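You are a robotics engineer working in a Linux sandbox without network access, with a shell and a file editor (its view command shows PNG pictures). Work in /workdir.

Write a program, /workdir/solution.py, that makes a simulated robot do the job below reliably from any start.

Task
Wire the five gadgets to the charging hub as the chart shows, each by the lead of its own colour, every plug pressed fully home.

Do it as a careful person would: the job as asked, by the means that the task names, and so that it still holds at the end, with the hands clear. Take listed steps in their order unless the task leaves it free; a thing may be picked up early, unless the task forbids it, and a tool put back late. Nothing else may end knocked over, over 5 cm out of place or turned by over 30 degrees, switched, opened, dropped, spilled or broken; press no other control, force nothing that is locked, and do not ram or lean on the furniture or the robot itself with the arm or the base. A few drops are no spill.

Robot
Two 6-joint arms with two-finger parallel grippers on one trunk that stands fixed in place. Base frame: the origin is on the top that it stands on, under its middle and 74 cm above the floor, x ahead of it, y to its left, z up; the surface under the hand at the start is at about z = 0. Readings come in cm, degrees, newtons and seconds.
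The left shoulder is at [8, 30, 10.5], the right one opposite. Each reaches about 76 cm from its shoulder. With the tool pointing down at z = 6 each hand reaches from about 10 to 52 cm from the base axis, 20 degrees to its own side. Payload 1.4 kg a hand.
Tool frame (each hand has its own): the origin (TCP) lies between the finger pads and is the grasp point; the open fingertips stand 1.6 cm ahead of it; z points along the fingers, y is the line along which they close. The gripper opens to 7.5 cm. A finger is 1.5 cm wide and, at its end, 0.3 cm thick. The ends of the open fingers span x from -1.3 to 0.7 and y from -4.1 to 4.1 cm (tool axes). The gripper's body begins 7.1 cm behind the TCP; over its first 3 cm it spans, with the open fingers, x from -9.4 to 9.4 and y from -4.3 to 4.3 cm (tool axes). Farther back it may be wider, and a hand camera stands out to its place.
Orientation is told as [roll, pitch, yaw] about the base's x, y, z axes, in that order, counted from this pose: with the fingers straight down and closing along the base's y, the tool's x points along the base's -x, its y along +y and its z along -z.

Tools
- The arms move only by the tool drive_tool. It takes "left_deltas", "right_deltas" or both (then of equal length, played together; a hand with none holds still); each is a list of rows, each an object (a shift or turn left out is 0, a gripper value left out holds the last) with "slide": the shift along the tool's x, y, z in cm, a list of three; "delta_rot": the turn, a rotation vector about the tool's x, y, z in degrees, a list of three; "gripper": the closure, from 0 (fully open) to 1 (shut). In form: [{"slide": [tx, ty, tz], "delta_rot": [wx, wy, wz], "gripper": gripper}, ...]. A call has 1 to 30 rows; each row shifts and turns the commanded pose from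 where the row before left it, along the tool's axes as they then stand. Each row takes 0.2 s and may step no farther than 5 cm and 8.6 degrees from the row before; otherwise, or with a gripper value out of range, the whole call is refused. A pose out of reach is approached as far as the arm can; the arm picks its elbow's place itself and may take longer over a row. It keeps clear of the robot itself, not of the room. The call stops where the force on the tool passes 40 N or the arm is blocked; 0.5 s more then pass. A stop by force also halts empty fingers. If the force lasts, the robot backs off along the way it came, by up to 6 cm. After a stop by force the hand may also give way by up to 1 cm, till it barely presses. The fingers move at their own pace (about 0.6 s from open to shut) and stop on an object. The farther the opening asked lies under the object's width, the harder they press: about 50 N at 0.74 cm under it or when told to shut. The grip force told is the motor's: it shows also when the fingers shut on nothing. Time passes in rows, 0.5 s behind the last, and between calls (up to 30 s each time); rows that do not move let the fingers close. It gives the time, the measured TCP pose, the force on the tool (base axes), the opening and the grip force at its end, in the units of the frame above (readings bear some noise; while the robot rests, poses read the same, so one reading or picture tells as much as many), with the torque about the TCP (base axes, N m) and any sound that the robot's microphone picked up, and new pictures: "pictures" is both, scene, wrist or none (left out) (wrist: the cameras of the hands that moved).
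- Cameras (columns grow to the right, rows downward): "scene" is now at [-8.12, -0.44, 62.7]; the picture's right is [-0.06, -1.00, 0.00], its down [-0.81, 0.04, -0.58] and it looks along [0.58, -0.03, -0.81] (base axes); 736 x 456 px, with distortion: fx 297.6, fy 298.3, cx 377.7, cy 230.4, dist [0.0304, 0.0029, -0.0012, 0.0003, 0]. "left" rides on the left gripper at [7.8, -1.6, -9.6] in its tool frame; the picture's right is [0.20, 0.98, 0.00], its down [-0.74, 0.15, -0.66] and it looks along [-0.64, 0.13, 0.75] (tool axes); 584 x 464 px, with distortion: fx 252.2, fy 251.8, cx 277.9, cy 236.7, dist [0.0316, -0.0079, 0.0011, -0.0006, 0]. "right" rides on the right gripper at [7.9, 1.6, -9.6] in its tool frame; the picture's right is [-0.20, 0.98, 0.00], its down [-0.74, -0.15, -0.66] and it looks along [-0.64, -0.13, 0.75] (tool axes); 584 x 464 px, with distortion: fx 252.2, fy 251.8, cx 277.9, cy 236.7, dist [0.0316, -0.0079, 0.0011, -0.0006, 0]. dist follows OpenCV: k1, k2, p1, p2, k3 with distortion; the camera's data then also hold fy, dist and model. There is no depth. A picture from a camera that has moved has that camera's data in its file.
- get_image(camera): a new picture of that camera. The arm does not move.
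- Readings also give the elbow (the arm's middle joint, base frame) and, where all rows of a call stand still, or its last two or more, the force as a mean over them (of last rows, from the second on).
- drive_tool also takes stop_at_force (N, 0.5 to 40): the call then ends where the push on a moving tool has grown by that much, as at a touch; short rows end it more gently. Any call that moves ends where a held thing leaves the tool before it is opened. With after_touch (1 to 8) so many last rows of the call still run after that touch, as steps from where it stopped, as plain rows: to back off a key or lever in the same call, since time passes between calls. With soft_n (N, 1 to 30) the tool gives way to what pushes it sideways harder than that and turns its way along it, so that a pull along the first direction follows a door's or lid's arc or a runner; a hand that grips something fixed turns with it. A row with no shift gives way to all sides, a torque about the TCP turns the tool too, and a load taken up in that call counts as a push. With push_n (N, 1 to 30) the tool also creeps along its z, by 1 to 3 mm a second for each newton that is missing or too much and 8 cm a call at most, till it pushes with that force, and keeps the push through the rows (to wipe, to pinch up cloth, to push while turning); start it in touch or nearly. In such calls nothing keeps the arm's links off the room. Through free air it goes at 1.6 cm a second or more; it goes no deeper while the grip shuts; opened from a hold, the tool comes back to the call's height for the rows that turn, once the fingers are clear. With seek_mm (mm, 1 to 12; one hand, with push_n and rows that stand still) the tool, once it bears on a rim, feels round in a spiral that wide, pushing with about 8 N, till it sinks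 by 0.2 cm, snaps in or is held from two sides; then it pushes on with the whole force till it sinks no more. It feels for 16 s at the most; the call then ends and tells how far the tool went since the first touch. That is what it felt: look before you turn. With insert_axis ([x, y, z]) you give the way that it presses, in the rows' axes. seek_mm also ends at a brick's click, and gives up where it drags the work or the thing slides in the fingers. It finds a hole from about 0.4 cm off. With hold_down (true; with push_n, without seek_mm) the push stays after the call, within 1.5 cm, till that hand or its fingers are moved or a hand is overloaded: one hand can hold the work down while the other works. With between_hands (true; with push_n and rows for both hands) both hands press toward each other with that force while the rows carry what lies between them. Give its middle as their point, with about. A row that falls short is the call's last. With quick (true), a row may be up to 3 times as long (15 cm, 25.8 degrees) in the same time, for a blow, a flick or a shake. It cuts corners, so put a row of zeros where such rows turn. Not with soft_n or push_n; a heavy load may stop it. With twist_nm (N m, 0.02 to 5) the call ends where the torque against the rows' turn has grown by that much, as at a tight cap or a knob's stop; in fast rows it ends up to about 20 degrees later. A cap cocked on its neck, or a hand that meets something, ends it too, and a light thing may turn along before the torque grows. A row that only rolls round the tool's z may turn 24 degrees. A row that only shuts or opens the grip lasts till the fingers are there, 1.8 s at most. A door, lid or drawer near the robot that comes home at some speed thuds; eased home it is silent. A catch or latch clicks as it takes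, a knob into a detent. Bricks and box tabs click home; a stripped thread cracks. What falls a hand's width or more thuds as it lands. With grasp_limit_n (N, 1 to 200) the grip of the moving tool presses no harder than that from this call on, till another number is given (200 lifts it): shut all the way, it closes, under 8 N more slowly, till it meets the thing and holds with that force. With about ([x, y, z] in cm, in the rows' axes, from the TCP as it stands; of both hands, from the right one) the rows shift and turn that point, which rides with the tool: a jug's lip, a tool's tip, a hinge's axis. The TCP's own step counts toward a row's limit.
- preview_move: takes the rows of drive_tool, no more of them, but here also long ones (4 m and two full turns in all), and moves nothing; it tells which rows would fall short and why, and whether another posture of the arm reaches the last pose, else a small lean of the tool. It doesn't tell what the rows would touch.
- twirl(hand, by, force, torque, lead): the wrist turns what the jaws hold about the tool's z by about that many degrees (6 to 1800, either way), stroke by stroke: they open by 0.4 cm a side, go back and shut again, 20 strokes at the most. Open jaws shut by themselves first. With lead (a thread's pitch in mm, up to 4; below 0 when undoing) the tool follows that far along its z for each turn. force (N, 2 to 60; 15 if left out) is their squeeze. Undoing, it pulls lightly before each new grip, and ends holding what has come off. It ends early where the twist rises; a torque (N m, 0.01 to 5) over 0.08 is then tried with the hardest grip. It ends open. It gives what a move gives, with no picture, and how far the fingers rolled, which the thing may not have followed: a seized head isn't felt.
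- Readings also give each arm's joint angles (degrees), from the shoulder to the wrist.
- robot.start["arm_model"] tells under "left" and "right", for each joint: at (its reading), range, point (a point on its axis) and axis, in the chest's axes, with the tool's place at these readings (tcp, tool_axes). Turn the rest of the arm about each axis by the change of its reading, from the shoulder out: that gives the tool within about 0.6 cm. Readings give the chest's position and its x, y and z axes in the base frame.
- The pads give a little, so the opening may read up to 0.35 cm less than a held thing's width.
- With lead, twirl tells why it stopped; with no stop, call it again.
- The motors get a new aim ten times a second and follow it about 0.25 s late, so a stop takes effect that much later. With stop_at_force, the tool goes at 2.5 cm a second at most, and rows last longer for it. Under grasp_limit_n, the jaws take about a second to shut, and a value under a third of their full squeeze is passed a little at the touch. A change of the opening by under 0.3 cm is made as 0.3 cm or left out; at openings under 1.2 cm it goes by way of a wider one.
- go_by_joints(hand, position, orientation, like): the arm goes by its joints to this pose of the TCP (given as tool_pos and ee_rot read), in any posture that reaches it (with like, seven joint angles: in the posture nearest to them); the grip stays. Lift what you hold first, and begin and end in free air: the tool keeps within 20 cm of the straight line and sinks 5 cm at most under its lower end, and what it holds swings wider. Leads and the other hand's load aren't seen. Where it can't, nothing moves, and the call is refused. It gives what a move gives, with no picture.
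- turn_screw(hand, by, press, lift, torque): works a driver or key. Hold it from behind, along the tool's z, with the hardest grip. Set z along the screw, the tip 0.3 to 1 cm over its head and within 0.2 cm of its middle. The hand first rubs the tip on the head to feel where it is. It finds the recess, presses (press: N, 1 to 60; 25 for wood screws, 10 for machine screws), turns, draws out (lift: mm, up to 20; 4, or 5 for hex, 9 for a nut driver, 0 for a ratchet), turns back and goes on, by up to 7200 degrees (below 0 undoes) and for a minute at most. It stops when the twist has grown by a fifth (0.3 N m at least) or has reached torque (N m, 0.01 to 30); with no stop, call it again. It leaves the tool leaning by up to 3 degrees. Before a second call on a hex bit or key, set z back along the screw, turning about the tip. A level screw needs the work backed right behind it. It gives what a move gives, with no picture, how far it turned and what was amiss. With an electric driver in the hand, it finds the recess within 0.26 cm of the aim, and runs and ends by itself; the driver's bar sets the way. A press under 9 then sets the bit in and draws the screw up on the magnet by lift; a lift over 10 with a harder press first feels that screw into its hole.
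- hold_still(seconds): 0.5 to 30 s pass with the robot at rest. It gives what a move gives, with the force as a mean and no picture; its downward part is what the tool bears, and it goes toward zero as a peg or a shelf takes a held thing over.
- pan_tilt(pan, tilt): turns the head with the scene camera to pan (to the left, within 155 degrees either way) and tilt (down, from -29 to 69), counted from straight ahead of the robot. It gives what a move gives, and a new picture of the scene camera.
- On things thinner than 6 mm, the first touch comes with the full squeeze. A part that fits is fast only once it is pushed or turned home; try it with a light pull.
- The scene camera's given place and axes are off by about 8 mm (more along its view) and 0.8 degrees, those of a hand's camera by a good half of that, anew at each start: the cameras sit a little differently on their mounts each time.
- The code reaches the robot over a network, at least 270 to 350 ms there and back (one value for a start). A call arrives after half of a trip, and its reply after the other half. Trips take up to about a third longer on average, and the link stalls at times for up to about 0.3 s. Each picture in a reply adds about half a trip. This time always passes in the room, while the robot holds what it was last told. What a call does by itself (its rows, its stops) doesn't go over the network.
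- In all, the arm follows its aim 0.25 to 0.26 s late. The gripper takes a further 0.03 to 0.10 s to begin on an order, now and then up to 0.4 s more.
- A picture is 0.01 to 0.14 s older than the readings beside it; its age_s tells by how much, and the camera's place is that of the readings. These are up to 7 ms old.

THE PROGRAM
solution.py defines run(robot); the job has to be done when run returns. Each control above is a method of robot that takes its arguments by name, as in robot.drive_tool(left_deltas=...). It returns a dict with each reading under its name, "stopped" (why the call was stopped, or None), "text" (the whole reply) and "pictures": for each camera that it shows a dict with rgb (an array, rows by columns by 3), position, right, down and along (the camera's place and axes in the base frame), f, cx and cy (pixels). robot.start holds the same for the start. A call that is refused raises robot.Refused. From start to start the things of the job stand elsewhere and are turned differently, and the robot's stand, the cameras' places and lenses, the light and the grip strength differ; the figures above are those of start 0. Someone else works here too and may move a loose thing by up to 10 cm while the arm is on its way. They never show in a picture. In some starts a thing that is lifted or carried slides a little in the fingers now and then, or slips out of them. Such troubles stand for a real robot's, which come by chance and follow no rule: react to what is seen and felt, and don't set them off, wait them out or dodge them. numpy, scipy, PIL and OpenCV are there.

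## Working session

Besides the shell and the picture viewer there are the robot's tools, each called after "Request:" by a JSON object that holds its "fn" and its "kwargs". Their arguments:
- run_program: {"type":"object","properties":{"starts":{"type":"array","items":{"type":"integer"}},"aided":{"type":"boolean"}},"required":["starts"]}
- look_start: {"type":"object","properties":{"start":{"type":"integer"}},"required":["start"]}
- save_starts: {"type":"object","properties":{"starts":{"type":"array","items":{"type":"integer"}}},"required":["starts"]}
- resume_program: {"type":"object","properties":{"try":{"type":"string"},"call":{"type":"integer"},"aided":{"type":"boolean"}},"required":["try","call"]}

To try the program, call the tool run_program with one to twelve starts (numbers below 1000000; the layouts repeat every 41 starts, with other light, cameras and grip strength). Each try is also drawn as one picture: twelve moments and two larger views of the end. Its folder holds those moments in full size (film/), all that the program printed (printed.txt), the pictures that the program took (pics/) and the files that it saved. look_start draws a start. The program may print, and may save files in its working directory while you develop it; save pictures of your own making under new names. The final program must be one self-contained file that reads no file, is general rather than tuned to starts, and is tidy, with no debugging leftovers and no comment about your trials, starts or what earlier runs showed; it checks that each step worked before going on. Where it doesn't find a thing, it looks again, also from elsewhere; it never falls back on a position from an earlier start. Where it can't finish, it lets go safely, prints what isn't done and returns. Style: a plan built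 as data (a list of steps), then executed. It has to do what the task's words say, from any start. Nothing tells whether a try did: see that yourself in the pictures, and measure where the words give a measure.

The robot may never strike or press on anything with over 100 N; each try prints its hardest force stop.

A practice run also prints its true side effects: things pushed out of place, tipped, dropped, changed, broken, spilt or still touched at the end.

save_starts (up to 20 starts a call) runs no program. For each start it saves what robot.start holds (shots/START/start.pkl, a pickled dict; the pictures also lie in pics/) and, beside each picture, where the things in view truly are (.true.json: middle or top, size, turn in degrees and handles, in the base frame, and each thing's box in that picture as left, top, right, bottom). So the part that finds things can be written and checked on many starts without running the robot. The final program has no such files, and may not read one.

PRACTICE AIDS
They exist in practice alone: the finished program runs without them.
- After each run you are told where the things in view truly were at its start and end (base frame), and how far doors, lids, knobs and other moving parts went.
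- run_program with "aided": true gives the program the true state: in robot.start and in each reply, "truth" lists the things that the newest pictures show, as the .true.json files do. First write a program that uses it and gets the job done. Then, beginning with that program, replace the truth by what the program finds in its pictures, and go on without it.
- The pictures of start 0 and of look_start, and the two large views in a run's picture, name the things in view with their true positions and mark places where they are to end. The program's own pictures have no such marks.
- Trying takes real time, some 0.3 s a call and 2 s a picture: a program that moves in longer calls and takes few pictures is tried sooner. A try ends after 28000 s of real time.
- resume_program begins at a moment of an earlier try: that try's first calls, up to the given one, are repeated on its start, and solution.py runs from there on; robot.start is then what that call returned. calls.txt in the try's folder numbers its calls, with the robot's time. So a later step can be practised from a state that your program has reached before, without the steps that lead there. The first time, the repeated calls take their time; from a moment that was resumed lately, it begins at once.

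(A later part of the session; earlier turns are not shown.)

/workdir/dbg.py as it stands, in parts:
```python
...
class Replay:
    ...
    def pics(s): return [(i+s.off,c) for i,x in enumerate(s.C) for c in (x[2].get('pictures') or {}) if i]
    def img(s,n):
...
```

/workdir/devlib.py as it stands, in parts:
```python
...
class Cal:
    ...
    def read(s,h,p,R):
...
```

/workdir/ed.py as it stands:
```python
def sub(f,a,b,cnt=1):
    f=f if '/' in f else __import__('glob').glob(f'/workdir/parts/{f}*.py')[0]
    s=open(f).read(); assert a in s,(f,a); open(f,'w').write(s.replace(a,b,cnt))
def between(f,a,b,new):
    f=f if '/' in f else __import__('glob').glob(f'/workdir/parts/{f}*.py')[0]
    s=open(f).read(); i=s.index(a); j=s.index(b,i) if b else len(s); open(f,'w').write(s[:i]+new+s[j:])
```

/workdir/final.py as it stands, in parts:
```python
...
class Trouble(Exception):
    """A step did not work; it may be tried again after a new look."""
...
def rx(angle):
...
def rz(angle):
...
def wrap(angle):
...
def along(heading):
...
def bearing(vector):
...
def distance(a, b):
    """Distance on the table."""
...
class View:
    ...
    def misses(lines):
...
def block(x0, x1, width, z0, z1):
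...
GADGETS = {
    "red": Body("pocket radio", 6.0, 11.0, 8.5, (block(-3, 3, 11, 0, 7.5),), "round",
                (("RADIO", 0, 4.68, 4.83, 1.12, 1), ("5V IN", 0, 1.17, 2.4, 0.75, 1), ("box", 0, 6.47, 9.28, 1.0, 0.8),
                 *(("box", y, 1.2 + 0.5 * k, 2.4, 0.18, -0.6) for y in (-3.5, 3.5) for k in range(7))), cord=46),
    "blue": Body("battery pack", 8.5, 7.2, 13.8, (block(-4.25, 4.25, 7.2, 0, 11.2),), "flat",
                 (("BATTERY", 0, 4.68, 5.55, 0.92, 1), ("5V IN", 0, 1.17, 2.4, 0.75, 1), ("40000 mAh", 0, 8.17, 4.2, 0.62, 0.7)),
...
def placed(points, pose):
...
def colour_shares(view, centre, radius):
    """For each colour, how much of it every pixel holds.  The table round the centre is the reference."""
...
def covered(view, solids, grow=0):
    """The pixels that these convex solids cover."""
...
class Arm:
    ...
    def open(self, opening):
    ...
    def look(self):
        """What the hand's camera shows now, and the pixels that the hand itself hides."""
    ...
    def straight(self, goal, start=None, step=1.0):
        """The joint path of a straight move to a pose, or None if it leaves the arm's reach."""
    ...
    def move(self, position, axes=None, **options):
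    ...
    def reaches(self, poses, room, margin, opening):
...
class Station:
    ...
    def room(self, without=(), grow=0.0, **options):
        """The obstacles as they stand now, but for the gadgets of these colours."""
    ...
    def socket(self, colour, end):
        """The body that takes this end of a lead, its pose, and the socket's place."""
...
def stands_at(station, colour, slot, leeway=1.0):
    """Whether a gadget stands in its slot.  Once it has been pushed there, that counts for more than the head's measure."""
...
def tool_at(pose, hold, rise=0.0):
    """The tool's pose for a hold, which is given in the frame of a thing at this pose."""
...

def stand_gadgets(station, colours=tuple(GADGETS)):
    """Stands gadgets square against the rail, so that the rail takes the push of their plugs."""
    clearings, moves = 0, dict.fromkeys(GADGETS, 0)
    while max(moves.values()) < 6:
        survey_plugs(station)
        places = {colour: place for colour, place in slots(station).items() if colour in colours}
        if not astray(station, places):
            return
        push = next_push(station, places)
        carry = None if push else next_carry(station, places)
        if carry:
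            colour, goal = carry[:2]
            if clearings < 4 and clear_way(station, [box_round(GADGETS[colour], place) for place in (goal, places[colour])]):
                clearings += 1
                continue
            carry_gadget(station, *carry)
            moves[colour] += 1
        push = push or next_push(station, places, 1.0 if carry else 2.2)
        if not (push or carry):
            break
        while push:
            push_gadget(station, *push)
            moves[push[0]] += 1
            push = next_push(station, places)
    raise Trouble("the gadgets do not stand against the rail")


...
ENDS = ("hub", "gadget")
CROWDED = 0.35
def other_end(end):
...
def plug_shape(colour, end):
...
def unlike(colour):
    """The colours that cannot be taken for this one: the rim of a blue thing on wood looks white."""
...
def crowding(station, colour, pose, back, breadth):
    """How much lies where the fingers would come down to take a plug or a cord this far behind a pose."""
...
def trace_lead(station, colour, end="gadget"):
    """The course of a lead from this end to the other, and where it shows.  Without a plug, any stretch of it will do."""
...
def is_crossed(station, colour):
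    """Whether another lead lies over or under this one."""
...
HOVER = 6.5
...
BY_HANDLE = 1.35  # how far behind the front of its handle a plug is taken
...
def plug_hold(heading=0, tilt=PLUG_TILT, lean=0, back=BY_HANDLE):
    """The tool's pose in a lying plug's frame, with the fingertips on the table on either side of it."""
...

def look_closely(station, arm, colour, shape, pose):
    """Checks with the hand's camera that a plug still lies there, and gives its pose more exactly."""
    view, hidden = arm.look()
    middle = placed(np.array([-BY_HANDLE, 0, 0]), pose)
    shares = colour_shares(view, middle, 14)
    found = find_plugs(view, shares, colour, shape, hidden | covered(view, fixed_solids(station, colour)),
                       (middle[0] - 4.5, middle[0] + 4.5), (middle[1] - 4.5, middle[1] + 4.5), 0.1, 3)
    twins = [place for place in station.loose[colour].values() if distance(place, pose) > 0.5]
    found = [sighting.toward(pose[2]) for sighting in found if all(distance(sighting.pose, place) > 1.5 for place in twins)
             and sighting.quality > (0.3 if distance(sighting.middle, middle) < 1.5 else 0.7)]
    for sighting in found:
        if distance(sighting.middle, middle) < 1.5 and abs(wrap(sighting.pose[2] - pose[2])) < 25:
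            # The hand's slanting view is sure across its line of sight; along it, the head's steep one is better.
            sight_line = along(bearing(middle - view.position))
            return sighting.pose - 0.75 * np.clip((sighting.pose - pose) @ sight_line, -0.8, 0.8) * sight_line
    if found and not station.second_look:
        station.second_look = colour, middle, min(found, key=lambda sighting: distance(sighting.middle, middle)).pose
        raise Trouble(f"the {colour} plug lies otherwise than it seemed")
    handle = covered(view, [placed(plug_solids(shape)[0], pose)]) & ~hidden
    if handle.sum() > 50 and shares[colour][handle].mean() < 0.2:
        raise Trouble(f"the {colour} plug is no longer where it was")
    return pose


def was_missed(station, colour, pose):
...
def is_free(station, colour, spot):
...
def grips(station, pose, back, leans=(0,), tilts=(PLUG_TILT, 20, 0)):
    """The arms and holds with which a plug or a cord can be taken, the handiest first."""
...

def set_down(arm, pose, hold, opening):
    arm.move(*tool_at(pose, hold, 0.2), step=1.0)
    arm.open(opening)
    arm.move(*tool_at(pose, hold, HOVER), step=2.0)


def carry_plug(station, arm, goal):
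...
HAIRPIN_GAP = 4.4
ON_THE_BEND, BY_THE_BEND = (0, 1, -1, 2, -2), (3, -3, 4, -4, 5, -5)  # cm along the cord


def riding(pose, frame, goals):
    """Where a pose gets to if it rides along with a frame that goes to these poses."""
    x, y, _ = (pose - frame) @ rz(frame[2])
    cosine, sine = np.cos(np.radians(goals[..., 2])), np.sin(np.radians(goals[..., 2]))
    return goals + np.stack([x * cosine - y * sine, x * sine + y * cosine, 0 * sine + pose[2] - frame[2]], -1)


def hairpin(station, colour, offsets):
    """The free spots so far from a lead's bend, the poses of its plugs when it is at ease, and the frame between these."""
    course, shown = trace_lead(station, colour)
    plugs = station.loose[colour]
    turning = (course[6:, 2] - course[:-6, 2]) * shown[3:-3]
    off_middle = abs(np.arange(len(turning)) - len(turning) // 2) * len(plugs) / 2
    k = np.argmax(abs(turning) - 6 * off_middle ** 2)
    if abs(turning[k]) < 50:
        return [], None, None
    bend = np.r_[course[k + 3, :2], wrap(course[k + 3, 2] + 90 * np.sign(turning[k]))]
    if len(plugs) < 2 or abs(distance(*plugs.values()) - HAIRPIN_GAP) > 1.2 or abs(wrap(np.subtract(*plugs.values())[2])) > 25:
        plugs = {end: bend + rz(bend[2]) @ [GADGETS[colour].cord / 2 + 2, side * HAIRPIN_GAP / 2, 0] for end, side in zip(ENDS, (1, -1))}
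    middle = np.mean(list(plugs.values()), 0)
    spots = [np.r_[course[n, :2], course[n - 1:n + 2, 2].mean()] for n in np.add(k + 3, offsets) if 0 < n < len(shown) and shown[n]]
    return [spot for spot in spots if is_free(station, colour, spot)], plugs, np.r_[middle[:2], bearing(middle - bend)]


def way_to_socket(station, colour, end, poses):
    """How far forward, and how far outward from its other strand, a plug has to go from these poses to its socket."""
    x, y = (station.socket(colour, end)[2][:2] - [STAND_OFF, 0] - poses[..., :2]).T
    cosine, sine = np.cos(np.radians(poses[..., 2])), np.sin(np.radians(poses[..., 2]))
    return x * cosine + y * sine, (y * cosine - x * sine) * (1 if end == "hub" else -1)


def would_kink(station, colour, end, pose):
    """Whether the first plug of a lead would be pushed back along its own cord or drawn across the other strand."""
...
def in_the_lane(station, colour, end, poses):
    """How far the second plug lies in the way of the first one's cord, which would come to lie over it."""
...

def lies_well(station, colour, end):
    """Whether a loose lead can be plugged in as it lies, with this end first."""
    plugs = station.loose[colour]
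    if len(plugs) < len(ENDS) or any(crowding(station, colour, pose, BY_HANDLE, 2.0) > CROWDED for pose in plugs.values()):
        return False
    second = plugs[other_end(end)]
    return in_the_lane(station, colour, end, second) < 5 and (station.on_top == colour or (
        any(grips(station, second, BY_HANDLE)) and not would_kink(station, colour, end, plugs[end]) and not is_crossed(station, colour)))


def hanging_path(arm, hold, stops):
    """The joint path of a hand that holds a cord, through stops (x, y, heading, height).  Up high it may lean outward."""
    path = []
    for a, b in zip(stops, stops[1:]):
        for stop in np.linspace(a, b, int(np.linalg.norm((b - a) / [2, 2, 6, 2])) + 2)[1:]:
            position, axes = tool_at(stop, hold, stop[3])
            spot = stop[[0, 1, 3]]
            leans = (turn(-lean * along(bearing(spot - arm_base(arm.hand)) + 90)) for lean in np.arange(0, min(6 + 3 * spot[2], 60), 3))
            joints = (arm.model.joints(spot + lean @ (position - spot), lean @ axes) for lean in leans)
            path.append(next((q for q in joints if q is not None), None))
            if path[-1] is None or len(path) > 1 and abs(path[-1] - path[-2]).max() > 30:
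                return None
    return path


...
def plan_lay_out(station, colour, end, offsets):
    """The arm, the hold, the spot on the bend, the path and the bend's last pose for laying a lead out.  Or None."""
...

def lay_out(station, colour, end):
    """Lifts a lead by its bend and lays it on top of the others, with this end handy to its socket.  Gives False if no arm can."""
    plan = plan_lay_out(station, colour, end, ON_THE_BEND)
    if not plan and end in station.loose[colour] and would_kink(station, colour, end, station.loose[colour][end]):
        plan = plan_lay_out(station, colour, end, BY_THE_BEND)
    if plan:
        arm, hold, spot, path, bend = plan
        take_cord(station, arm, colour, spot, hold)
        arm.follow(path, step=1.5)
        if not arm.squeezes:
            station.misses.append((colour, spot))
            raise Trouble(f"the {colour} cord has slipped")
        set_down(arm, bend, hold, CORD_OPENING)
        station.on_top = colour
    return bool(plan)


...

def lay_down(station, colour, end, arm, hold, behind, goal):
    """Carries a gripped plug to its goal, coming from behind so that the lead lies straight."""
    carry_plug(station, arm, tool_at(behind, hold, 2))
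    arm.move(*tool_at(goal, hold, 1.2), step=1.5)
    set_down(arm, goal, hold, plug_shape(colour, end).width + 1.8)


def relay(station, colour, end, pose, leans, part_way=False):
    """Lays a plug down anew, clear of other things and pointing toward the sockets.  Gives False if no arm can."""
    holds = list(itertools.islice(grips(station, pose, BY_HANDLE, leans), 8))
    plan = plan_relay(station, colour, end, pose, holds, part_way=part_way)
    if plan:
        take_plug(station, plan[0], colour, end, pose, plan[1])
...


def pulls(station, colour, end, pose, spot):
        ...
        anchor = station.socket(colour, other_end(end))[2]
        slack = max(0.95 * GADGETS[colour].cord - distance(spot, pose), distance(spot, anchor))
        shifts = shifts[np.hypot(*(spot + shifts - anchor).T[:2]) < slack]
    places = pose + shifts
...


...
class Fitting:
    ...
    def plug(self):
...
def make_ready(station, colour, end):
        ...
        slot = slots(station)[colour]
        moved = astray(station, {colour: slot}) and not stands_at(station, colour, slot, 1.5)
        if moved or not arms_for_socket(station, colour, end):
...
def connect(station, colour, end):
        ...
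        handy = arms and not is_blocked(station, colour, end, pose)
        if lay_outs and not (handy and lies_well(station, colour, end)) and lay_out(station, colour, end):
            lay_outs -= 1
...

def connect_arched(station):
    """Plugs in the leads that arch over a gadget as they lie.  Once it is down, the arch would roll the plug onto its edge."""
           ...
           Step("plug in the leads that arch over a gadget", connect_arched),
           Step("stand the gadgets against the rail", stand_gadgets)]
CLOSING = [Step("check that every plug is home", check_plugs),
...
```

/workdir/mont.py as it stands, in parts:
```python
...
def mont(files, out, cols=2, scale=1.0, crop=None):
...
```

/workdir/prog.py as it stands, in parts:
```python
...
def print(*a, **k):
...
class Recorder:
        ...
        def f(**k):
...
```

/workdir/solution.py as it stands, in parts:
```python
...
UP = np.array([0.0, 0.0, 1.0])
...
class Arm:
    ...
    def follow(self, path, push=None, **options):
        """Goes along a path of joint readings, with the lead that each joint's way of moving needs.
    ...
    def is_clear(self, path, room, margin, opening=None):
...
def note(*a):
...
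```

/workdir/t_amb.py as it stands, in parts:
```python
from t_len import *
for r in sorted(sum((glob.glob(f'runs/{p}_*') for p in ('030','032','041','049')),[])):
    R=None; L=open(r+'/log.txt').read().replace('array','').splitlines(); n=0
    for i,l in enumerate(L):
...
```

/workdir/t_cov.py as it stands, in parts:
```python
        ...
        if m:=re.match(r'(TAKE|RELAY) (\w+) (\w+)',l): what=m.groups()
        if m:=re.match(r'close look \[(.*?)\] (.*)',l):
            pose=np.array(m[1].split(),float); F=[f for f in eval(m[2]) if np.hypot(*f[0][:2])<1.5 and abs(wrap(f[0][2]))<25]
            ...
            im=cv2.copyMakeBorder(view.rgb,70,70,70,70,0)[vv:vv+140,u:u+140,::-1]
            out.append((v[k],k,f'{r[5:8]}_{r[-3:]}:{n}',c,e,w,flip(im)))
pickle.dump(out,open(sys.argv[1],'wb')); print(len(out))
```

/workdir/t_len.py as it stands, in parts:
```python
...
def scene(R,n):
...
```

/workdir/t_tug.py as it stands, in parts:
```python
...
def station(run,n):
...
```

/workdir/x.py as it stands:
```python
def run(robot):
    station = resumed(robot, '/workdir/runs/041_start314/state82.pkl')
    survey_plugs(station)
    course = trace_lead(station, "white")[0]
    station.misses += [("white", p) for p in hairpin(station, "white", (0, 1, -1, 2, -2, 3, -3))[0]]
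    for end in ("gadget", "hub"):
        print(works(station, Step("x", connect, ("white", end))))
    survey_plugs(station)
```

```bash
cd /workdir && cat > e.py <<'E'
from ed import *
# apex + urgency
between('p8a','ON_THE_BEND, BY_THE_BEND =','def riding','''# Where a lead may be lifted, in cm from its bend toward the hub's plug.  In each further group it is likelier to twist.
BEND_SPOTS = (0.2, 1, -0.5, 1.8), (2.6, -1.2, -2), (3.4, -3, 4.2, -4, 5, -5)


''')
between('p8a','def hairpin(','def way_to_socket','''def on_course(course, lengths):
    return np.array([np.interp(lengths, np.arange(len(course)), column) for column in course.T]).T


def apex(course, near):
    """How far along its course a bend is midway between its two strands."""
    before, after = on_course(course, near - np.array([3, 4.5, 7])), on_course(course, near + np.array([3, 4.5, 7]))
    middles, lengths = (before + after) / 2, near + np.arange(-2, 2, 0.1)
    return lengths[abs((on_course(course, lengths) - middles[1]) @ along(bearing(middles[2] - middles[0]) + 90)).argmin()]


def hairpin(station, colour, offsets):
    """The free spots so far from a lead's bend, the poses of its plugs when it is at ease, and the frame between these."""
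    course, shown = trace_lead(station, colour)
    plugs = station.loose[colour]
    turning = (course[6:, 2] - course[:-6, 2]) * shown[3:-3]
    off_middle = abs(np.arange(len(turning)) - len(turning) // 2) * len(plugs) / 2
    k = np.argmax(abs(turning) - 6 * off_middle ** 2)
    if abs(turning[k]) < 50:
        return [], None, None
    length = apex(course, k + 3)
    bend = on_course(course, length) + [0, 0, 90 * np.sign(turning[k])]
    if len(plugs) < 2 or abs(distance(*plugs.values()) - HAIRPIN_GAP) > 1.2 or abs(wrap(np.subtract(*plugs.values())[2])) > 25:
        plugs = {end: bend + rz(bend[2]) @ [GADGETS[colour].cord / 2 + 2, side * HAIRPIN_GAP / 2, 0] for end, side in zip(ENDS, (1, -1))}
    middle = np.mean(list(plugs.values()), 0)
    spots = [np.r_[on_course(course, n)[:2], on_course(course, n + np.arange(-1, 2))[:, 2].mean()]
             for n in np.add(length, offsets) if 0 < n < len(shown) - 1 and shown[round(n)]]
    return [spot for spot in spots if is_free(station, colour, spot)], plugs, np.r_[middle[:2], bearing(middle - bend)]


''')
between('p8a','def lies_well(','def hanging_path','''def disorder(station, colour, end, handy):
    """How badly a loose lead lies for being plugged in with this end first, from 0 to 3."""
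    plugs = station.loose[colour]
    kinks = end in plugs and would_kink(station, colour, end, plugs[end])
    if not handy or len(plugs) < len(ENDS) or any(crowding(station, colour, pose, BY_HANDLE, 2.0) > CROWDED for pose in plugs.values()):
        return 2 + kinks
    second, as_found = plugs[other_end(end)], station.on_top != colour
    if as_found and (kinks or not any(grips(station, second, BY_HANDLE))):
        return 2 + kinks
    return int(in_the_lane(station, colour, end, second) > 5 or as_found and is_crossed(station, colour))


''')
between('p8a','def lay_out(station','        arm, hold, spot, path, bend = plan','''def lay_out(station, colour, end, need):
    """Lifts a lead by its bend and lays it on top of the others, with this end handy to its socket.  Gives False if no arm can."""
    plan = next(filter(None, (plan_lay_out(station, colour, end, offsets) for offsets in BEND_SPOTS[:need])), None)
    if plan:
''')
sub('p8b','if lay_outs and not (handy and lies_well(station, colour, end)) and lay_out(station, colour, end):','if lay_outs and lay_out(station, colour, end, disorder(station, colour, end, handy)):')
# cord over the plug
sub('p8a','''def look_closely(''','''def is_overlaid(view, shares, colour, shape, pose):
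    """Whether another cord passes over a plug, so that the fingers would take both.  A highlight may look faintly white."""
    top = covered(view, [placed(block(-shape.length, 0, shape.width - 0.5, 0.5, shape.height), pose)])
    return any((shares[name][top] > (0.75 if name == "white" else 0.3)).sum() > 0.07 * top.sum() for name in unlike(colour))


def look_closely(''')
sub('p8a','''            # The hand's slanting view''','''            if is_overlaid(view, shares, colour, shape, sighting.pose) and not was_missed(station, colour, pose):
                station.misses.append((colour, pose))
                raise Trouble(f"another cord lies over the {colour} plug")
            # The hand's slanting view''')
# toppling
sub('p8a','''def set_down(arm, pose, hold, opening):
    arm.move(*tool_at(pose, hold, 0.2), step=1.0)
    arm.open(opening)
    arm.move(*tool_at(pose, hold, HOVER), step=2.0)
''','''def set_down(arm, pose, hold, opening, topple=0):
    """Lets go of a plug or a cord on the table.  With topple, a rising finger then tips it over to the left (1) or right (-1)."""
    arm.move(*tool_at(pose, hold, 0.2), step=1.0)
    arm.open(opening)
    aside = topple * along(pose[2] + 90)
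    for shift, rise in ((opening / 2 - 0.5, 0.8), (1.6, 1.6)) if topple else ():
        pose = pose + shift * aside
        arm.move(*tool_at(pose, hold, rise), step=0.5)
    arm.move(*tool_at(pose, hold, HOVER), step=2.0)
''')
between('p8a','def lay_down(','def relay(','''def lay_down(station, colour, end, arm, hold, behind, goal):
    """Carries a gripped plug to its goal, coming from behind so that the lead lies straight.

    One that stands on edge is tipped over, each time to the other side: one way eases the twist in its cord.
    """
    width = plug_shape(colour, end).width
    carry_plug(station, arm, tool_at(behind, hold, 2))
    arm.move(*tool_at(goal, hold, 1.2), step=1.5)
    set_down(arm, goal, hold, width + 1.8, (arm.opening < width - 0.3) * (-1) ** len(station.on_edge))


''')
sub('p8a','''        slack = max(0.95 * GADGETS[colour].cord - distance(spot, pose), distance(spot, anchor))
''','''        surely_loose = distance(spot, pose) < 11  # farther on, the course may have jumped to the other strand
        slack = max(surely_loose * (0.95 * GADGETS[colour].cord - distance(spot, pose)), distance(spot, anchor) + 0.5)
''')
sub('p8b','not stands_at(station, colour, slot, 1.5)','not stands_at(station, colour, slot, 1.5 if end == "gadget" else 12)')
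sub('p8b','''def connect_arched(''','''def stand_unplugged(station):
    stand_gadgets(station, [colour for colour in GADGETS if (colour, "gadget") not in set(station.plugged) - set(station.stuck)])


def connect_arched(''')
sub('p9','against the rail", stand_gadgets)','against the rail", stand_unplugged)')
sub('p7','def stand_gadgets(station, colours=tuple(GADGETS)):','def stand_gadgets(station, colours):')
E
python3 e.py && python3 build.py dev && grep -n "on_edge" parts/*.py | cut -c1-160; cat res.sh; ls runs/049_start355 | grep state | tr '\n' ' '
cat > t_cov3.py <<'E'
from t_len import *
for r in sorted(sum((glob.glob(f'runs/{p}_*') for p in sys.argv[1:]),[])):
    R=Replay(r[5:]); L=open(r+'/log.txt').read().replace('array','').splitlines(); n=0
    for i,l in enumerate(L):
        if m:=re.match(r'#(\d+)',l): n=int(m[1])
        if m:=re.match(r'(TAKE|RELAY|DRAW OFF) (\w+) (\w+)',l): what=m.groups()
        if m:=re.match(r'close look \[(.*?)\] (.*)',l):
            pose=np.array(m[1].split(),float); F=[f for f in eval(m[2]) if np.hypot(*f[0][:2])<1.5 and abs(wrap(f[0][2]))<25]
            if F: pose=pose+F[0][0]
            _,c,e=what; shape=plug_shape(c,e)
            st,arm,view,hidden=R.look(n); sh=colour_shares(view,pose*[1,1,0],14)
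            if is_overlaid(view,sh,c,shape,pose): print(f'{r[5:8]}_{r[-3:]}:{n}',c,e,[f[1] for f in F])
E
(timeout 570 python3 t_cov3.py 049 032 & timeout 570 python3 t_cov3.py 041 030; wait)
```

```text
parts/p6_station.py:24:        self.on_edge = []  # (colour, place) where the twist in a lead has stood its plug on edge
parts/p8a_leads.py:572:    cost += sum(3 * np.maximum(15 - np.hypot(*(goals - place).T[:2]), 0) for name, place in station.on_edge if name == colour)
parts/p8a_leads.py:599:    set_down(arm, goal, hold, width + 1.8, (arm.opening < width - 0.3) * (-1) ** len(station.on_edge))
parts/p8b_plugs.py:270:        station.on_edge.append((colour, pose))
#!/bin/bash
# res.sh run call [code]: solution.py that goes on from a saved state
cat > /workdir/x.py <<EOT
def run(robot):
    station = resumed(robot, '/workdir/runs/$1/state$2.pkl')
    ${3:-survey_plugs(station); print(wire(station))}
EOT
cd /workdir && python3 build.py x.py && python3 -c "import prog"
state109.pkl state131.pkl state148.pkl state167.pkl state183.pkl state207.pkl state221.pkl state234.pkl state246.pkl state261.pkl state277.pkl state293.pkl state308.pkl state322.pkl state339.pkl state356.pkl state379.pkl state401.pkl state42.pkl state420.pkl state43.pkl state441.pkl state467.pkl state510.pkl state533.pkl state541.pkl state558.pkl state559.pkl state560.pkl state582.pkl state616.pkl state624.pkl state639.pkl state642.pkl state652.pkl state663.pkl state666.pkl state669.pkl state67.pkl state68.pkl state691.pkl state694.pkl state696.pkl state699.pkl state702.pkl state705.pkl state708.pkl state711.pkl state731.pkl state734.pkl state8.pkl state87.pkl 032_237:483 white hub []
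032_237:494 white hub []
032_237:505 white hub []
049_355:513 yellow hub [0.53]
049_358:326 yellow gadget [1.0]
030_194:277 blue hub []
030_194:286 blue hub []
030_194:375 white gadget []
030_194:475 yellow gadget []
030_194:485 yellow hub []
030_194:756 white gadget []
030_194:765 white gadget []
030_194:774 white gadget []
030_197:444 yellow gadget [0.88]
030_200:650 green hub [1.0]
041_289:169 green gadget []
041_314:614 white hub []
041_314:647 white hub []
041_314:678 white hub []
```

```bash
cd /workdir && cat > e.py <<'E'
from ed import *
between('p8a','''    for sighting in found:
        if distance(sighting.middle, middle) < 1.5 and abs''','    if found and not station.second_look:','''    same = [s.pose for s in found if distance(s.middle, middle) < 1.5 and abs(wrap(s.pose[2] - pose[2])) < 25]
    if is_overlaid(view, shares, colour, shape, [*same, pose][0]) and not was_missed(station, colour, pose):
        station.misses.append((colour, pose))
        raise Trouble(f"another cord lies over the {colour} plug")
    if same:  # the hand's slanting view is sure across its line of sight; along it, the head's steep one is better
        sight_line = along(bearing(middle - view.position))
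        return same[0] - 0.75 * np.clip((same[0] - pose) @ sight_line, -0.8, 0.8) * sight_line
''')
sub('p8a','''A highlight may look faintly white."""''','''A highlight looks faintly white or blue."""''')
sub('p8a','(0.75 if name == "white" else 0.3)).sum()','{"white": 0.75, "blue": 0.5}.get(name, 0.3)).sum()')
E
python3 e.py && python3 build.py dev && (timeout 570 python3 t_cov3.py 049 | grep -v '\[\]' & timeout 570 python3 t_cov3.py 030| grep -v '\[\]'; wait); cat devhead.py | head -40; ./res.sh 049_start355 277 "works(station, Step('g', connect, ('green','hub'))); survey_plugs(station)"; grep -n "^27[5-8]\b\|^ *27[5-8]\b" runs/049_start355/calls.txt | cut -c1-100
```

```text
049_355:513 yellow hub [0.53]
049_358:326 yellow gadget [1.0]
030_197:444 yellow gadget [0.88]
import pickle as _pickle, time as _time
_log = None
LIMIT = 900
def note(*a):
    global _log
    if _log is None: _log = open('log.txt', 'w')
    np.set_printoptions(precision=2, suppress=True, linewidth=200)
    print(*a, file=_log, flush=True)
_init = Trouble.__init__
def _told(s, *a): note('  raise', *a); _init(s, *a)
Trouble.__init__ = _told
_print = print
def print(*a, **k):
    if not str(a[0]).startswith('Could not'): _print(*a, **k)
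class Recorder:
    def __init__(s, robot):
        s._r = robot; s.start = robot.start; s.Refused = robot.Refused; s.n = 0; s.f = open('calls.pkl', 'wb'); _pickle.dump(('start', {}, s.start), s.f)
    def __getattr__(s, name):
        def f(**k):
            if s.n > LIMIT: raise RuntimeError('call limit')
            r = getattr(s._r, name)(**k); s.n += 1
            if s.f.tell() > 30e6: s.f.close(); s.f = open(f'calls{s.n:05d}.pkl', 'wb')
            _pickle.dump((name, k, r), s.f); s.f.flush()
            t = [l for l in r['text'].split('\n') if not l.startswith(('left_', 'right_', 'chest', 'head', 't:', 'left joints', 'right joints', 'taken')) and 'stops so far' not in l]
            note(f'#{s.n} t={r.get("t")}', name if name != 'drive_tool' else '', *list(r.get('pictures') or {}), *(['##', t] if t else []))
            return r
        return f
_PLAIN = ('hub', 'wall', 'ports', 'gadgets', 'measured', 'plugged', 'snaps', 'pops', 'misses', 'on_top', 'on_edge', 'pushes', 'stuck')
def snap(st):
    if not isinstance(st.robot, Recorder): return
    d = {k: getattr(st, k) for k in _PLAIN if hasattr(st, k)}; d['head'] = st.head.errors
    d['arms'] = [dict(errors=a.model.errors, mount=a.model.mount, told=a.told, lead=a.lead, parked=a.parked) for a in st.arms]
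    _pickle.dump(d, open(f'state{st.robot.n}.pkl', 'wb')); note('SNAP', st.robot.n)
def restore(st, path):
    d = _pickle.load(open(path, 'rb'))
    for k in _PLAIN:
        if k in d: setattr(st, k, d[k])
    st.head.errors = d['head']; st.plugged = list(st.plugged)
    for a, e in zip(st.arms, d['arms']):
        a.model.errors, a.model.mount, a.told, a.lead, a.parked = e['errors'], e['mount'], e['told'], e['lead'], e['parked']
275:275 693.4 s drive_tool
276:276 694.4 s go_by_joints
277:277 697.4 s drive_tool
278:278 698.6 s pan_tilt
```

Request:
{"fn": "resume_program", "kwargs": {"try": "runs/049_start355", "call": 277}}

```text
start 355: the program ran to its end; ended at 1115 s after 192 calls; force stops 0; side effects: none; picture: runs/050_start355/film.png
truly, at the start (base frame, cm): red lead middle [31.8, 32.4, 0.2]; red wide plug middle [32.7, 42.1, 0.5], turned 32.0 degrees; red small plug middle [36.5, 44.5, 0.6], turned 32.0 degrees; blue lead middle [30.2, 16.8, 0.2]; blue wide plug middle [30.9, 26.9, 0.5], turned -17.0 degrees; blue small plug middle [35.1, 25.5, 0.5], turned -17.0 degrees; white lead middle [35.8, -1.8, 0.2]; white wide plug middle [33.6, 8.1, 0.5], turned 0.0 degrees; white small plug middle [38.0, 8.0, 0.5], turned 0.0 degrees; yellow lead middle [24.3, -31.2, 0.4]; yellow wide plug middle [18.7, -18.3, 0.5], turned 15.0 degrees; yellow small plug middle [23.0, -17.2, 0.6], turned 14.0 degrees; green lead middle [28.1, -24.6, 0.3]; green wide plug middle [31.4, -10.1, 0.5], turned -21.0 degrees; green small plug middle [35.5, -11.6, 0.5], turned -21.0 degrees; pocket radio middle [44.1, 33.7, 4.3], turned -99.0 degrees
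truly, at the end (base frame, cm): red lead middle [31.8, 32.4, 0.2]; red wide plug middle [32.7, 42.1, 0.5], turned 32.0 degrees; red small plug middle [36.5, 44.5, 0.6], turned 32.0 degrees; blue lead middle [30.2, 16.8, 0.2]; blue wide plug middle [30.9, 26.9, 0.5], turned -17.0 degrees; blue small plug middle [35.1, 25.5, 0.5], turned -17.0 degrees; white lead middle [33.2, -7.8, 1.4]; white wide plug middle [42.0, -2.8, 2.8], turned -89.0 degrees; white small plug middle [43.5, -11.5, 2.8], turned -91.0 degrees; yellow lead middle [19.4, -41.7, 0.3]; yellow wide plug middle [32.2, -38.4, 0.5], turned 118.0 degrees; yellow small plug middle [33.4, -41.2, 0.7], turned 84.0 degrees; green lead middle [31.0, -16.0, 1.8]; green wide plug middle [42.0, 0.9, 2.9], turned -90.0 degrees; green small plug middle [41.2, -34.2, 2.8], turned 88.0 degrees
```

```bash
cd /workdir && python3 lg.py 050_start355 | grep -v -E "face|spiral|press|held \[|touch|eased" | cut -c1-140; python3 - <<'E'
from dbg import *
R=Replay('050_start355'); ims=[]
for n,c in R.pics()[:24]:
    im=R.img(n); im=cv2.resize(im[140:340,230:530],(480,320),interpolation=cv2.INTER_CUBIC) if c=='scene' else im[144:,50:530].copy()
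    cv2.putText(im,str(n),(5,20),0,.7,(0,0,255),2); ims.append(im)
mont(ims,'v/a.png',6,0.66)
E
```

```text
0 STEP g
278 TAKE green hub [34.69 5.88 33.82] left
280 close look [34.69 5.88 33.82] [([-0.16, 0.65, 11.74], 1.0, 1.6)]
284 width 1.8 1.8
286 TROUBLE the green plug has slipped
289 STEP g
293 TAKE green hub [36.84 1.54 5.95] left
295 close look [36.84 1.54 5.95] [([0.34, 0.34, 9.18], 1.0, 1.46)]
300 width 0.9 1.8
300 STRETCH [35.31 10.54 45. ]
311 TAKE green hub [34.96 6. 35.54] left
313 close look [34.96 6. 35.54] [([-0.14, 0.63, 8.3], 1.0, 1.62)]
319 width 0.9 1.8
319 STRETCH [23.31 9. 30. ]
330 TUG green hub [ 22.92 9.72 434.51] [ 21.53 4.71 434.51] [ 5. -8.66 0. ] right [ 0. 0. -1.]
332 cord [0. 0. 0.] -0.0 0.0 1.0 1.0
336 width 0.92 0.4
337 cord held 0.92 36.9
337 TROUBLE the fingers have not closed on the green cord alone
340 STEP g
344 TUG green hub [ 23.37 9.29 434.43] [ 21.71 3.31 434.43] [ 5. -8.66 0. ] right [ 0. 0. -1.]
346 cord [-0.69 -0.07 1.4 ] -0.0 0.0 0.99 0.0
352 width 0.84 0.4
353 cord held 0.84 30.9
353 TROUBLE the fingers have not closed on the green cord alone
356 STEP g
360 TUG green hub [ 23.38 9.19 425.61] [ 21.15 2.39 443.61] [ 5. -8.66 0. ] right [ 0. 0. -1.]
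362 cord [-0.1 -0.01 0.2 ] -0.0 0.0 0.99 0.89
367 #367 t=889.9 ## ['stopped in row 1 (right hand): the held thing left the tool; the commanded pose is now the measured one']
367 width 0.34 0.4
368 cord held 0.34 3.4
376 TAKE green hub [29.22 -2.6 22.42] left
378 close look [29.22 -2.6 22.42] [([0.41, 0.82, 5.68], 0.8, 1.18)]
382 width 0.9 1.8
382 STRETCH [23.31 9.4 30. ]
393 TUG green hub [ 23.03 9.71 434.25] [ 21.07 2.78 434.25] [ 5. -8.66 0. ] right [ 0. 0. -1.]
395 cord [0. 0. 0.] -0.0 0.0 1.0 1.0
400 width 0.32 0.4
401 cord held 0.32 3.9
409 TAKE green hub [29.07 -1.96 25.35] left
411 close look [29.07 -1.96 25.35] [([0.48, 0.98, 5.56], 0.79, 1.16)]
416 width 0.9 1.8
416 STRETCH [23.31 10.04 30. ]
427 TUG green hub [ 21.5 9.78 443.41] [ 20.79 3.62 443.41] [10.72 -9. 0. ] right [ 0. 0. -1.]
429 cord [-0.48 -0.05 1. ] -0.0 0.0 1.0 0.05
435 #435 t=1031.9 ## ['stopped in row 1 (right hand): the held thing left the tool; the commanded pose is now the measured one']
435 width 0.2 0.4
436 cord held 0.16 53.8
444 TAKE green hub [32.35 0.49 90.49] right
446 close look [32.35 0.49 90.49] [([-0.16, 0.67, -8.17], 1.0, 1.69)]
451 width 1.7 1.8
460 straightened 54.45359630754491 [ 0.24 -0.04 0.23]
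462 #462 t=1101.2 ## ['heard: snap']
```

View /workdir/v/a.png

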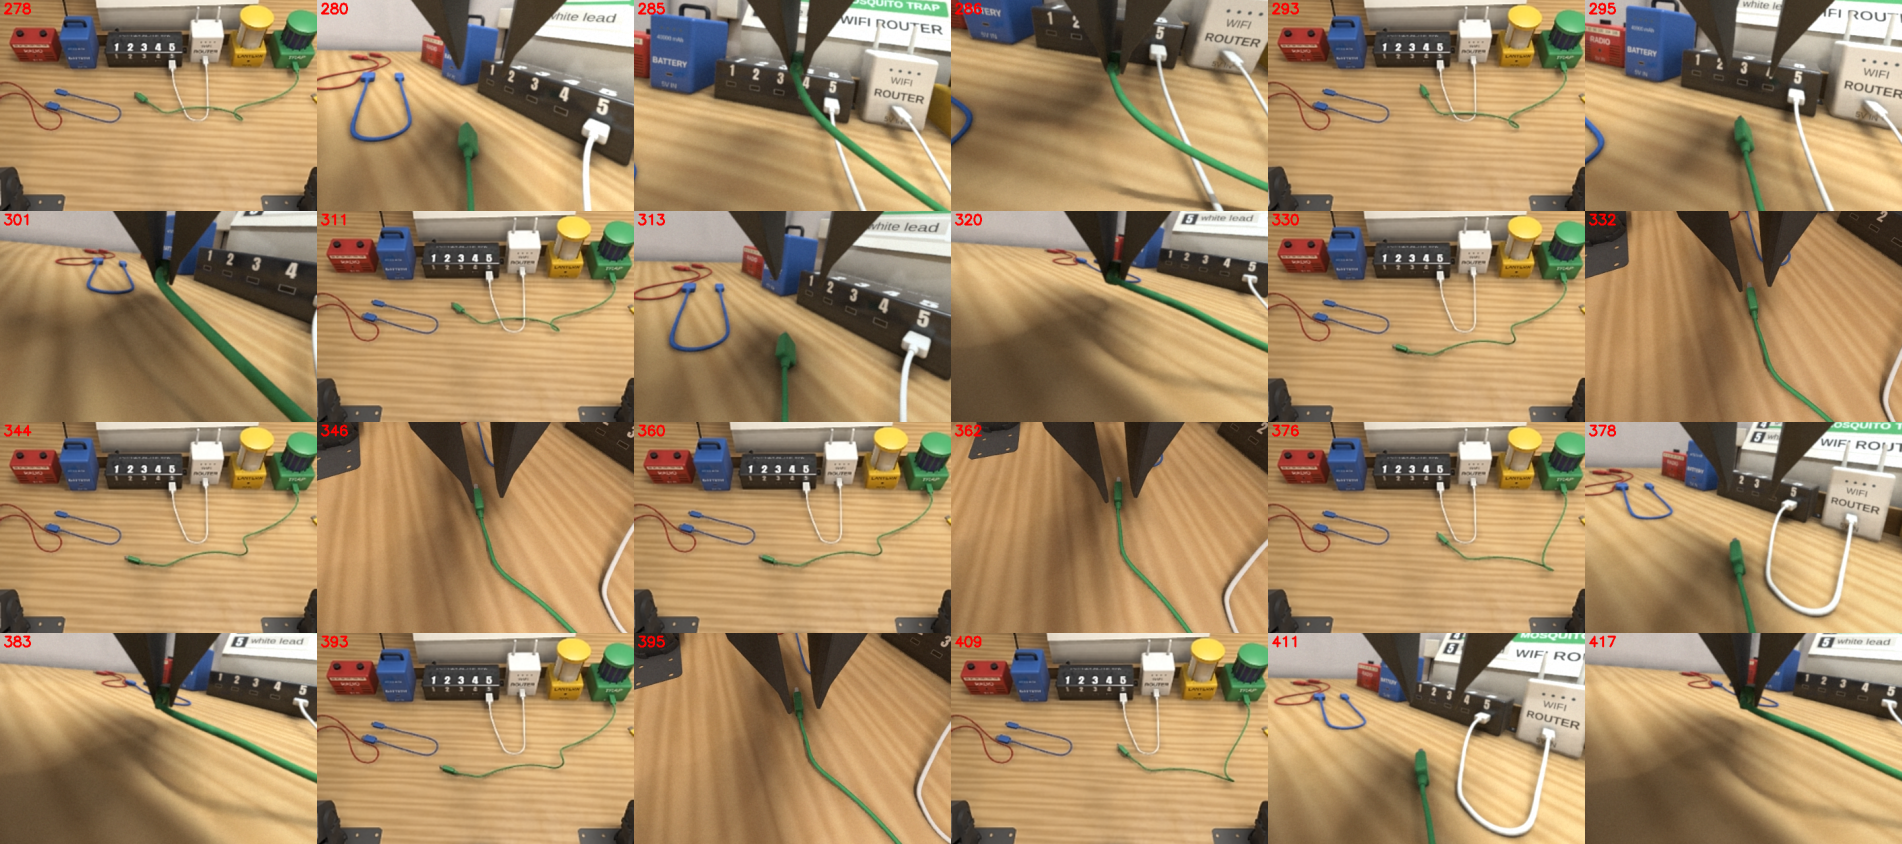

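```bash
cd /workdir && grep -n -A14 "    def straight\|    def is_clear\|    def reaches\|    def move\|    def follow" parts/p5_motion.py | cut -d- -f2- | head -80; grep -n -A5 "^def tool_at\|^def aim" parts/p*.py | cut -d- -f3-
```

```text
168:    def follow(self, path, push=None, **options):
        """Goes along a path of joint readings, with the lead that each joint's way of moving needs.

        The push is a force that the tool is to exert meanwhile, and the point of the tool where it acts.
        """
        commands, last, way = [], self.q, np.zeros(6)
        for q in path:
            way = np.where(abs(q - last) > 0.06, np.sign(q - last), way)
            last = np.where(abs(q - last) > 0.06, q, last)
            commands.append(q + self.lead[1] * (1 + way) / 2 + self.lead[-1] * (1 - way) / 2
                            + (self.model.lead_for_force(q, *push) if push else 0))
        self.drive(commands, **options)
        if not push:
            surprise = np.clip(path[-1] - self.q, -0.6, 0.6)
            for sign in (1, -1):
-
190:    def straight(self, goal, start=None, step=1.0):
        """The joint path of a straight move to a pose, or None if it leaves the arm's reach."""
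        start = start or self.pose
        twist = turn_vector(start[1].T @ goal[1])
        count = int(max(np.linalg.norm(goal[0] - start[0]), np.linalg.norm(twist) / 3) / step) + 1
        path = [self.model.joints(start[0] + (goal[0] - start[0]) * k / count, start[1] @ turn(twist * k / count))
                for k in range(1, count + 1)]
        path = [q for k, q in enumerate(path, 1) if q is not None or 2 < k or k == count]  # it may begin at a joint's limit
        return None if any(q is None for q in path) else path

200:    def move(self, position, axes=None, **options):
        path = self.straight((position, self.pose[1] if axes is None else axes))
        if path is None:
            raise Trouble(f"the {self.hand} arm cannot reach that far")
        self.follow(path, **options)

    def settle(self, position, axes, within=0.08, **options):
        """Moves to a pose and corrects what the friction leaves."""
        for _ in range(3):
            self.move(position, axes, **options)
            if np.linalg.norm(self.pose[0] - position) < within:
                break

213:    def is_clear(self, path, room, margin, opening=None):
        opening = self.opening if opening is None else opening
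        return path is not None and all(room.clearance(self, q, opening) > margin for q in path[::-1])

    def route(self, start, goal, room, opening):
        """A joint path that keeps clear of the room: direct, by way of raised poses, or by a detour."""
        at_ends = min(room.clearance(self, q, opening) - 0.2 for q in (start, goal))

        def raised(q):
            position, axes = self.model.tool(q)
            lifts = [self.model.joints(position + rise * UP, axes) for rise in (14, 8, 4)]
            return [[]] + [[lift] for lift in lifts if lift is not None][:1] + [[np.r_[q[0], READY[1:]]]]

        detours = np.random.default_rng(0).uniform([-70, -35, 60, 30, -30, -60], [70, 20, 120, 80, 30, 60], (60, 1, 6))
        ways = [[start, *stops, goal] for stops in (*(a + b for a in raised(start) for b in raised(goal)), *detours)]
-
249:    def reaches(self, poses, room, margin, opening):
        joints = [self.model.joints(*pose) for pose in poses]
        return all(q is not None for q in joints) and self.is_clear(joints, room, margin, opening)

    def travel(self, goal, room, opening=None, **options):
        """Goes to these joint readings through free air."""
        if goal is None:
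            raise Trouble(f"the {self.hand} arm cannot reach that far")
        self.station.other(self).park(room)
        if self.parked:
            self.parked = False
            self.drive([READY])
        self.follow(self.route(self.q, goal, room, max(self.opening, opening or 0)), opening=opening, **options)

    def let_go(self, room):
parts/p1_kin.py:54:def aim(heading, tilt):
    """Tool axes with the fingers raised by tilt from straight down toward the heading."""
    return rz(heading) @ ry(-tilt) @ DOWN


def tilt_of(axes):

parts/p7_gadgets.py:65:def tool_at(pose, hold, rise=0.0):
    """The tool's pose for a hold, which is given in the frame of a thing at this pose."""
    return placed(hold[0], pose) + rise * UP, rz(pose[2]) @ hold[1]


def drawn_back(pose, by):
```

```bash
cd /workdir && cat > t.py <<'E'
from t_len import *
R=Replay('050_start355'); st=scene(R,278); room=st.room()
def rolled(hold,lean):
    c=np.array([0,0,0.9]); return c+rx(lean)@(hold[0]-c), rx(lean)@hold[1]
for arm in st.arms:
  for goal in ([35,10,45],[23,9,30],[30,0,0],[28,5,-30],[28,0,75]):
    s=''
    for lean in (-150,-120,-90,-75,-60,-45,45,60,75,90,120,150):
        h=next((r for r in np.arange(0,14,.5) if arm.reaches([tool_at(np.array(goal,float),rolled(plug_hold(),lean),r)],room,0.3,2.5)),None)
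        s+=f' {lean}:{h}'
    print(arm.hand,goal,s)
E
python3 t.py
```

```text
left [35, 10, 45]  -150:None -120:None -90:11.5 -75:3.0 -60:1.5 -45:1.0 45:None 60:None 75:None 90:None 120:None 150:None
left [23, 9, 30]  -150:None -120:None -90:None -75:None -60:3.0 -45:1.0 45:None 60:None 75:None 90:None 120:None 150:None
left [30, 0, 0]  -150:None -120:None -90:11.5 -75:3.5 -60:1.5 -45:1.0 45:None 60:None 75:None 90:None 120:None 150:None
left [28, 5, -30]  -150:None -120:None -90:11.0 -75:3.0 -60:1.5 -45:1.0 45:1.0 60:1.5 75:3.0 90:None 120:None 150:None
left [28, 0, 75]  -150:None -120:None -90:None -75:None -60:None -45:None 45:None 60:None 75:None 90:None 120:None 150:None
right [35, 10, 45]  -150:None -120:None -90:4.0 -75:3.0 -60:1.5 -45:1.0 45:1.0 60:3.0 75:6.5 90:9.5 120:None 150:None
right [23, 9, 30]  -150:None -120:None -90:None -75:None -60:None -45:None 45:1.0 60:1.5 75:3.0 90:11.5 120:None 150:None
right [30, 0, 0]  -150:None -120:None -90:None -75:None -60:None -45:None 45:1.0 60:1.5 75:7.5 90:None 120:None 150:None
right [28, 5, -30]  -150:None -120:None -90:None -75:None -60:None -45:None 45:1.0 60:1.5 75:3.0 90:10.5 120:None 150:None
right [28, 0, 75]  -150:None -120:None -90:11.5 -75:3.0 -60:1.5 -45:1.0 45:1.0 60:10.0 75:None 90:None 120:None 150:None
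```

```bash
cd /workdir && cat > e.py <<'E'
from ed import *
between('p8a','def set_down(','def carry_plug','''def set_down(arm, pose, hold, opening):
    arm.move(*tool_at(pose, hold, 0.2), step=1.0)
    arm.open(opening)
    arm.move(*tool_at(pose, hold, HOVER), step=2.0)


''')
between('p8a','def lay_down(','def relay(','''def roll_flat(station, arm, pose, hold, opening):
    """Rolls the hand about a plug that it holds on edge and lets go just above the table.  Gives False if the arm cannot."""
    side, middle = (-1) ** len(station.on_edge), 0.9 * UP
    for lean, rise in itertools.product(side * np.array([75, 60, -75, -60, 45, -45]), (1.5, 2.5, 3.5)):
        rolled = middle + rx(lean) @ (hold[0] - middle), rx(lean) @ hold[1]
        path = arm.straight(tool_at(pose, rolled, rise))
        if arm.is_clear(path, station.room(), 0.1, opening):
            note("ROLL", lean, rise)  #DEV
            arm.follow(path, step=1.5)
            arm.open(opening)
            arm.move(*tool_at(pose, hold, HOVER), step=2.0)
            return True
    return False


def lay_down(station, colour, end, arm, hold, behind, goal):
    """Carries a gripped plug to its goal, coming from behind so that the lead lies straight."""
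    width = plug_shape(colour, end).width
    carry_plug(station, arm, tool_at(behind, hold, 2))
    arm.move(*tool_at(goal, hold, 1.2), step=1.5)
    if arm.opening > width - 0.3 or not roll_flat(station, arm, goal, hold, width + 1.8):
        set_down(arm, goal, hold, width + 1.8)


''')
E
python3 e.py; ./res.sh 049_start355 277 "works(station, Step('g', connect, ('green','hub'))); survey_plugs(station)"; sed -i 's/^LIMIT = 900/LIMIT = 100/' solution.py
```

```text
(no output)
```

Request:
{"fn": "resume_program", "kwargs": {"try": "runs/049_start355", "call": 277}}

```text
start 355: the program ran to its end; ended at 698 s after 0 calls; force stops 0; side effects: none; picture: runs/051_start355/film.png
truly, at the start (base frame, cm): red lead middle [31.8, 32.4, 0.2]; red wide plug middle [32.7, 42.1, 0.5], turned 32.0 degrees; red small plug middle [36.5, 44.5, 0.6], turned 32.0 degrees; blue lead middle [30.2, 16.8, 0.2]; blue wide plug middle [30.9, 26.9, 0.5], turned -17.0 degrees; blue small plug middle [35.1, 25.5, 0.5], turned -17.0 degrees; white lead middle [35.8, -1.8, 0.2]; white wide plug middle [33.6, 8.1, 0.5], turned 0.0 degrees; white small plug middle [38.0, 8.0, 0.5], turned 0.0 degrees; yellow lead middle [24.3, -31.2, 0.4]; yellow wide plug middle [18.7, -18.3, 0.5], turned 15.0 degrees; yellow small plug middle [23.0, -17.2, 0.6], turned 14.0 degrees; green lead middle [28.1, -24.6, 0.3]; green wide plug middle [31.4, -10.1, 0.5], turned -21.0 degrees; green small plug middle [35.5, -11.6, 0.5], turned -21.0 degrees; pocket radio middle [44.1, 33.7, 4.3], turned -99.0 degrees
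truly, at the end (base frame, cm): red lead middle [31.8, 32.4, 0.2]; red wide plug middle [32.7, 42.1, 0.5], turned 32.0 degrees; red small plug middle [36.5, 44.5, 0.6], turned 32.0 degrees; blue lead middle [30.2, 16.8, 0.2]; blue wide plug middle [30.9, 26.9, 0.5], turned -17.0 degrees; blue small plug middle [35.1, 25.5, 0.5], turned -17.0 degrees; white lead middle [33.2, -7.9, 1.4]; white wide plug middle [42.0, -2.7, 2.9], turned -89.0 degrees; white small plug middle [43.5, -11.5, 2.8], turned -89.0 degrees; yellow lead middle [19.4, -41.7, 0.3]; yellow wide plug middle [32.2, -38.4, 0.5], turned 118.0 degrees; yellow small plug middle [33.4, -41.2, 0.7], turned 84.0 degrees; green lead middle [30.7, -16.6, 1.5]; green wide plug middle [33.2, 5.0, 1.0], turned 138.0 degrees; green small plug middle [41.2, -34.2, 2.8], turned 88.0 degrees
CRASH RuntimeError('call limit')
```

```bash
cd /workdir && sed -i 's/^LIMIT = 100/LIMIT = 385/' solution.py
```

```text
(no output)
```

Request:
{"fn": "resume_program", "kwargs": {"try": "runs/049_start355", "call": 277}}

```text
start 355: the program ran to its end; ended at 966 s after 109 calls; force stops 1, the hardest at 40 N; side effects: none; picture: runs/052_start355/film.png
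truly, at the start (base frame, cm): red lead middle [31.8, 32.4, 0.2]; red wide plug middle [32.7, 42.1, 0.5], turned 32.0 degrees; red small plug middle [36.5, 44.5, 0.6], turned 32.0 degrees; blue lead middle [30.2, 16.8, 0.2]; blue wide plug middle [30.9, 26.9, 0.5], turned -17.0 degrees; blue small plug middle [35.1, 25.5, 0.5], turned -17.0 degrees; white lead middle [35.8, -1.8, 0.2]; white wide plug middle [33.6, 8.1, 0.5], turned 0.0 degrees; white small plug middle [38.0, 8.0, 0.5], turned 0.0 degrees; yellow lead middle [24.3, -31.2, 0.4]; yellow wide plug middle [18.7, -18.3, 0.5], turned 15.0 degrees; yellow small plug middle [23.0, -17.2, 0.6], turned 14.0 degrees; green lead middle [28.1, -24.6, 0.3]; green wide plug middle [31.4, -10.1, 0.5], turned -21.0 degrees; green small plug middle [35.5, -11.6, 0.5], turned -21.0 degrees; pocket radio middle [44.1, 33.7, 4.3], turned -99.0 degrees
truly, at the end (base frame, cm): red lead middle [31.8, 32.4, 0.2]; red wide plug middle [32.7, 42.1, 0.5], turned 32.0 degrees; red small plug middle [36.5, 44.5, 0.6], turned 32.0 degrees; blue lead middle [30.2, 16.8, 0.2]; blue wide plug middle [30.9, 26.9, 0.5], turned -17.0 degrees; blue small plug middle [35.1, 25.5, 0.5], turned -17.0 degrees; white lead middle [33.2, -7.7, 1.3]; white wide plug middle [42.0, -2.7, 2.7], turned -89.0 degrees; white small plug middle [43.5, -11.4, 2.8], turned -92.0 degrees; yellow lead middle [19.4, -41.7, 0.3]; yellow wide plug middle [32.2, -38.4, 0.5], turned 118.0 degrees; yellow small plug middle [33.4, -41.2, 0.7], turned 84.0 degrees; green lead middle [31.0, -14.7, 1.5]; green wide plug middle [35.8, 2.1, 1.0], turned -104.0 degrees; green small plug middle [41.0, -33.7, 2.8], turned 85.0 degrees; mosquito trap middle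 [46.9, -34.1, 6.8], turned -92.0 degrees
CRASH RuntimeError('call limit')
```

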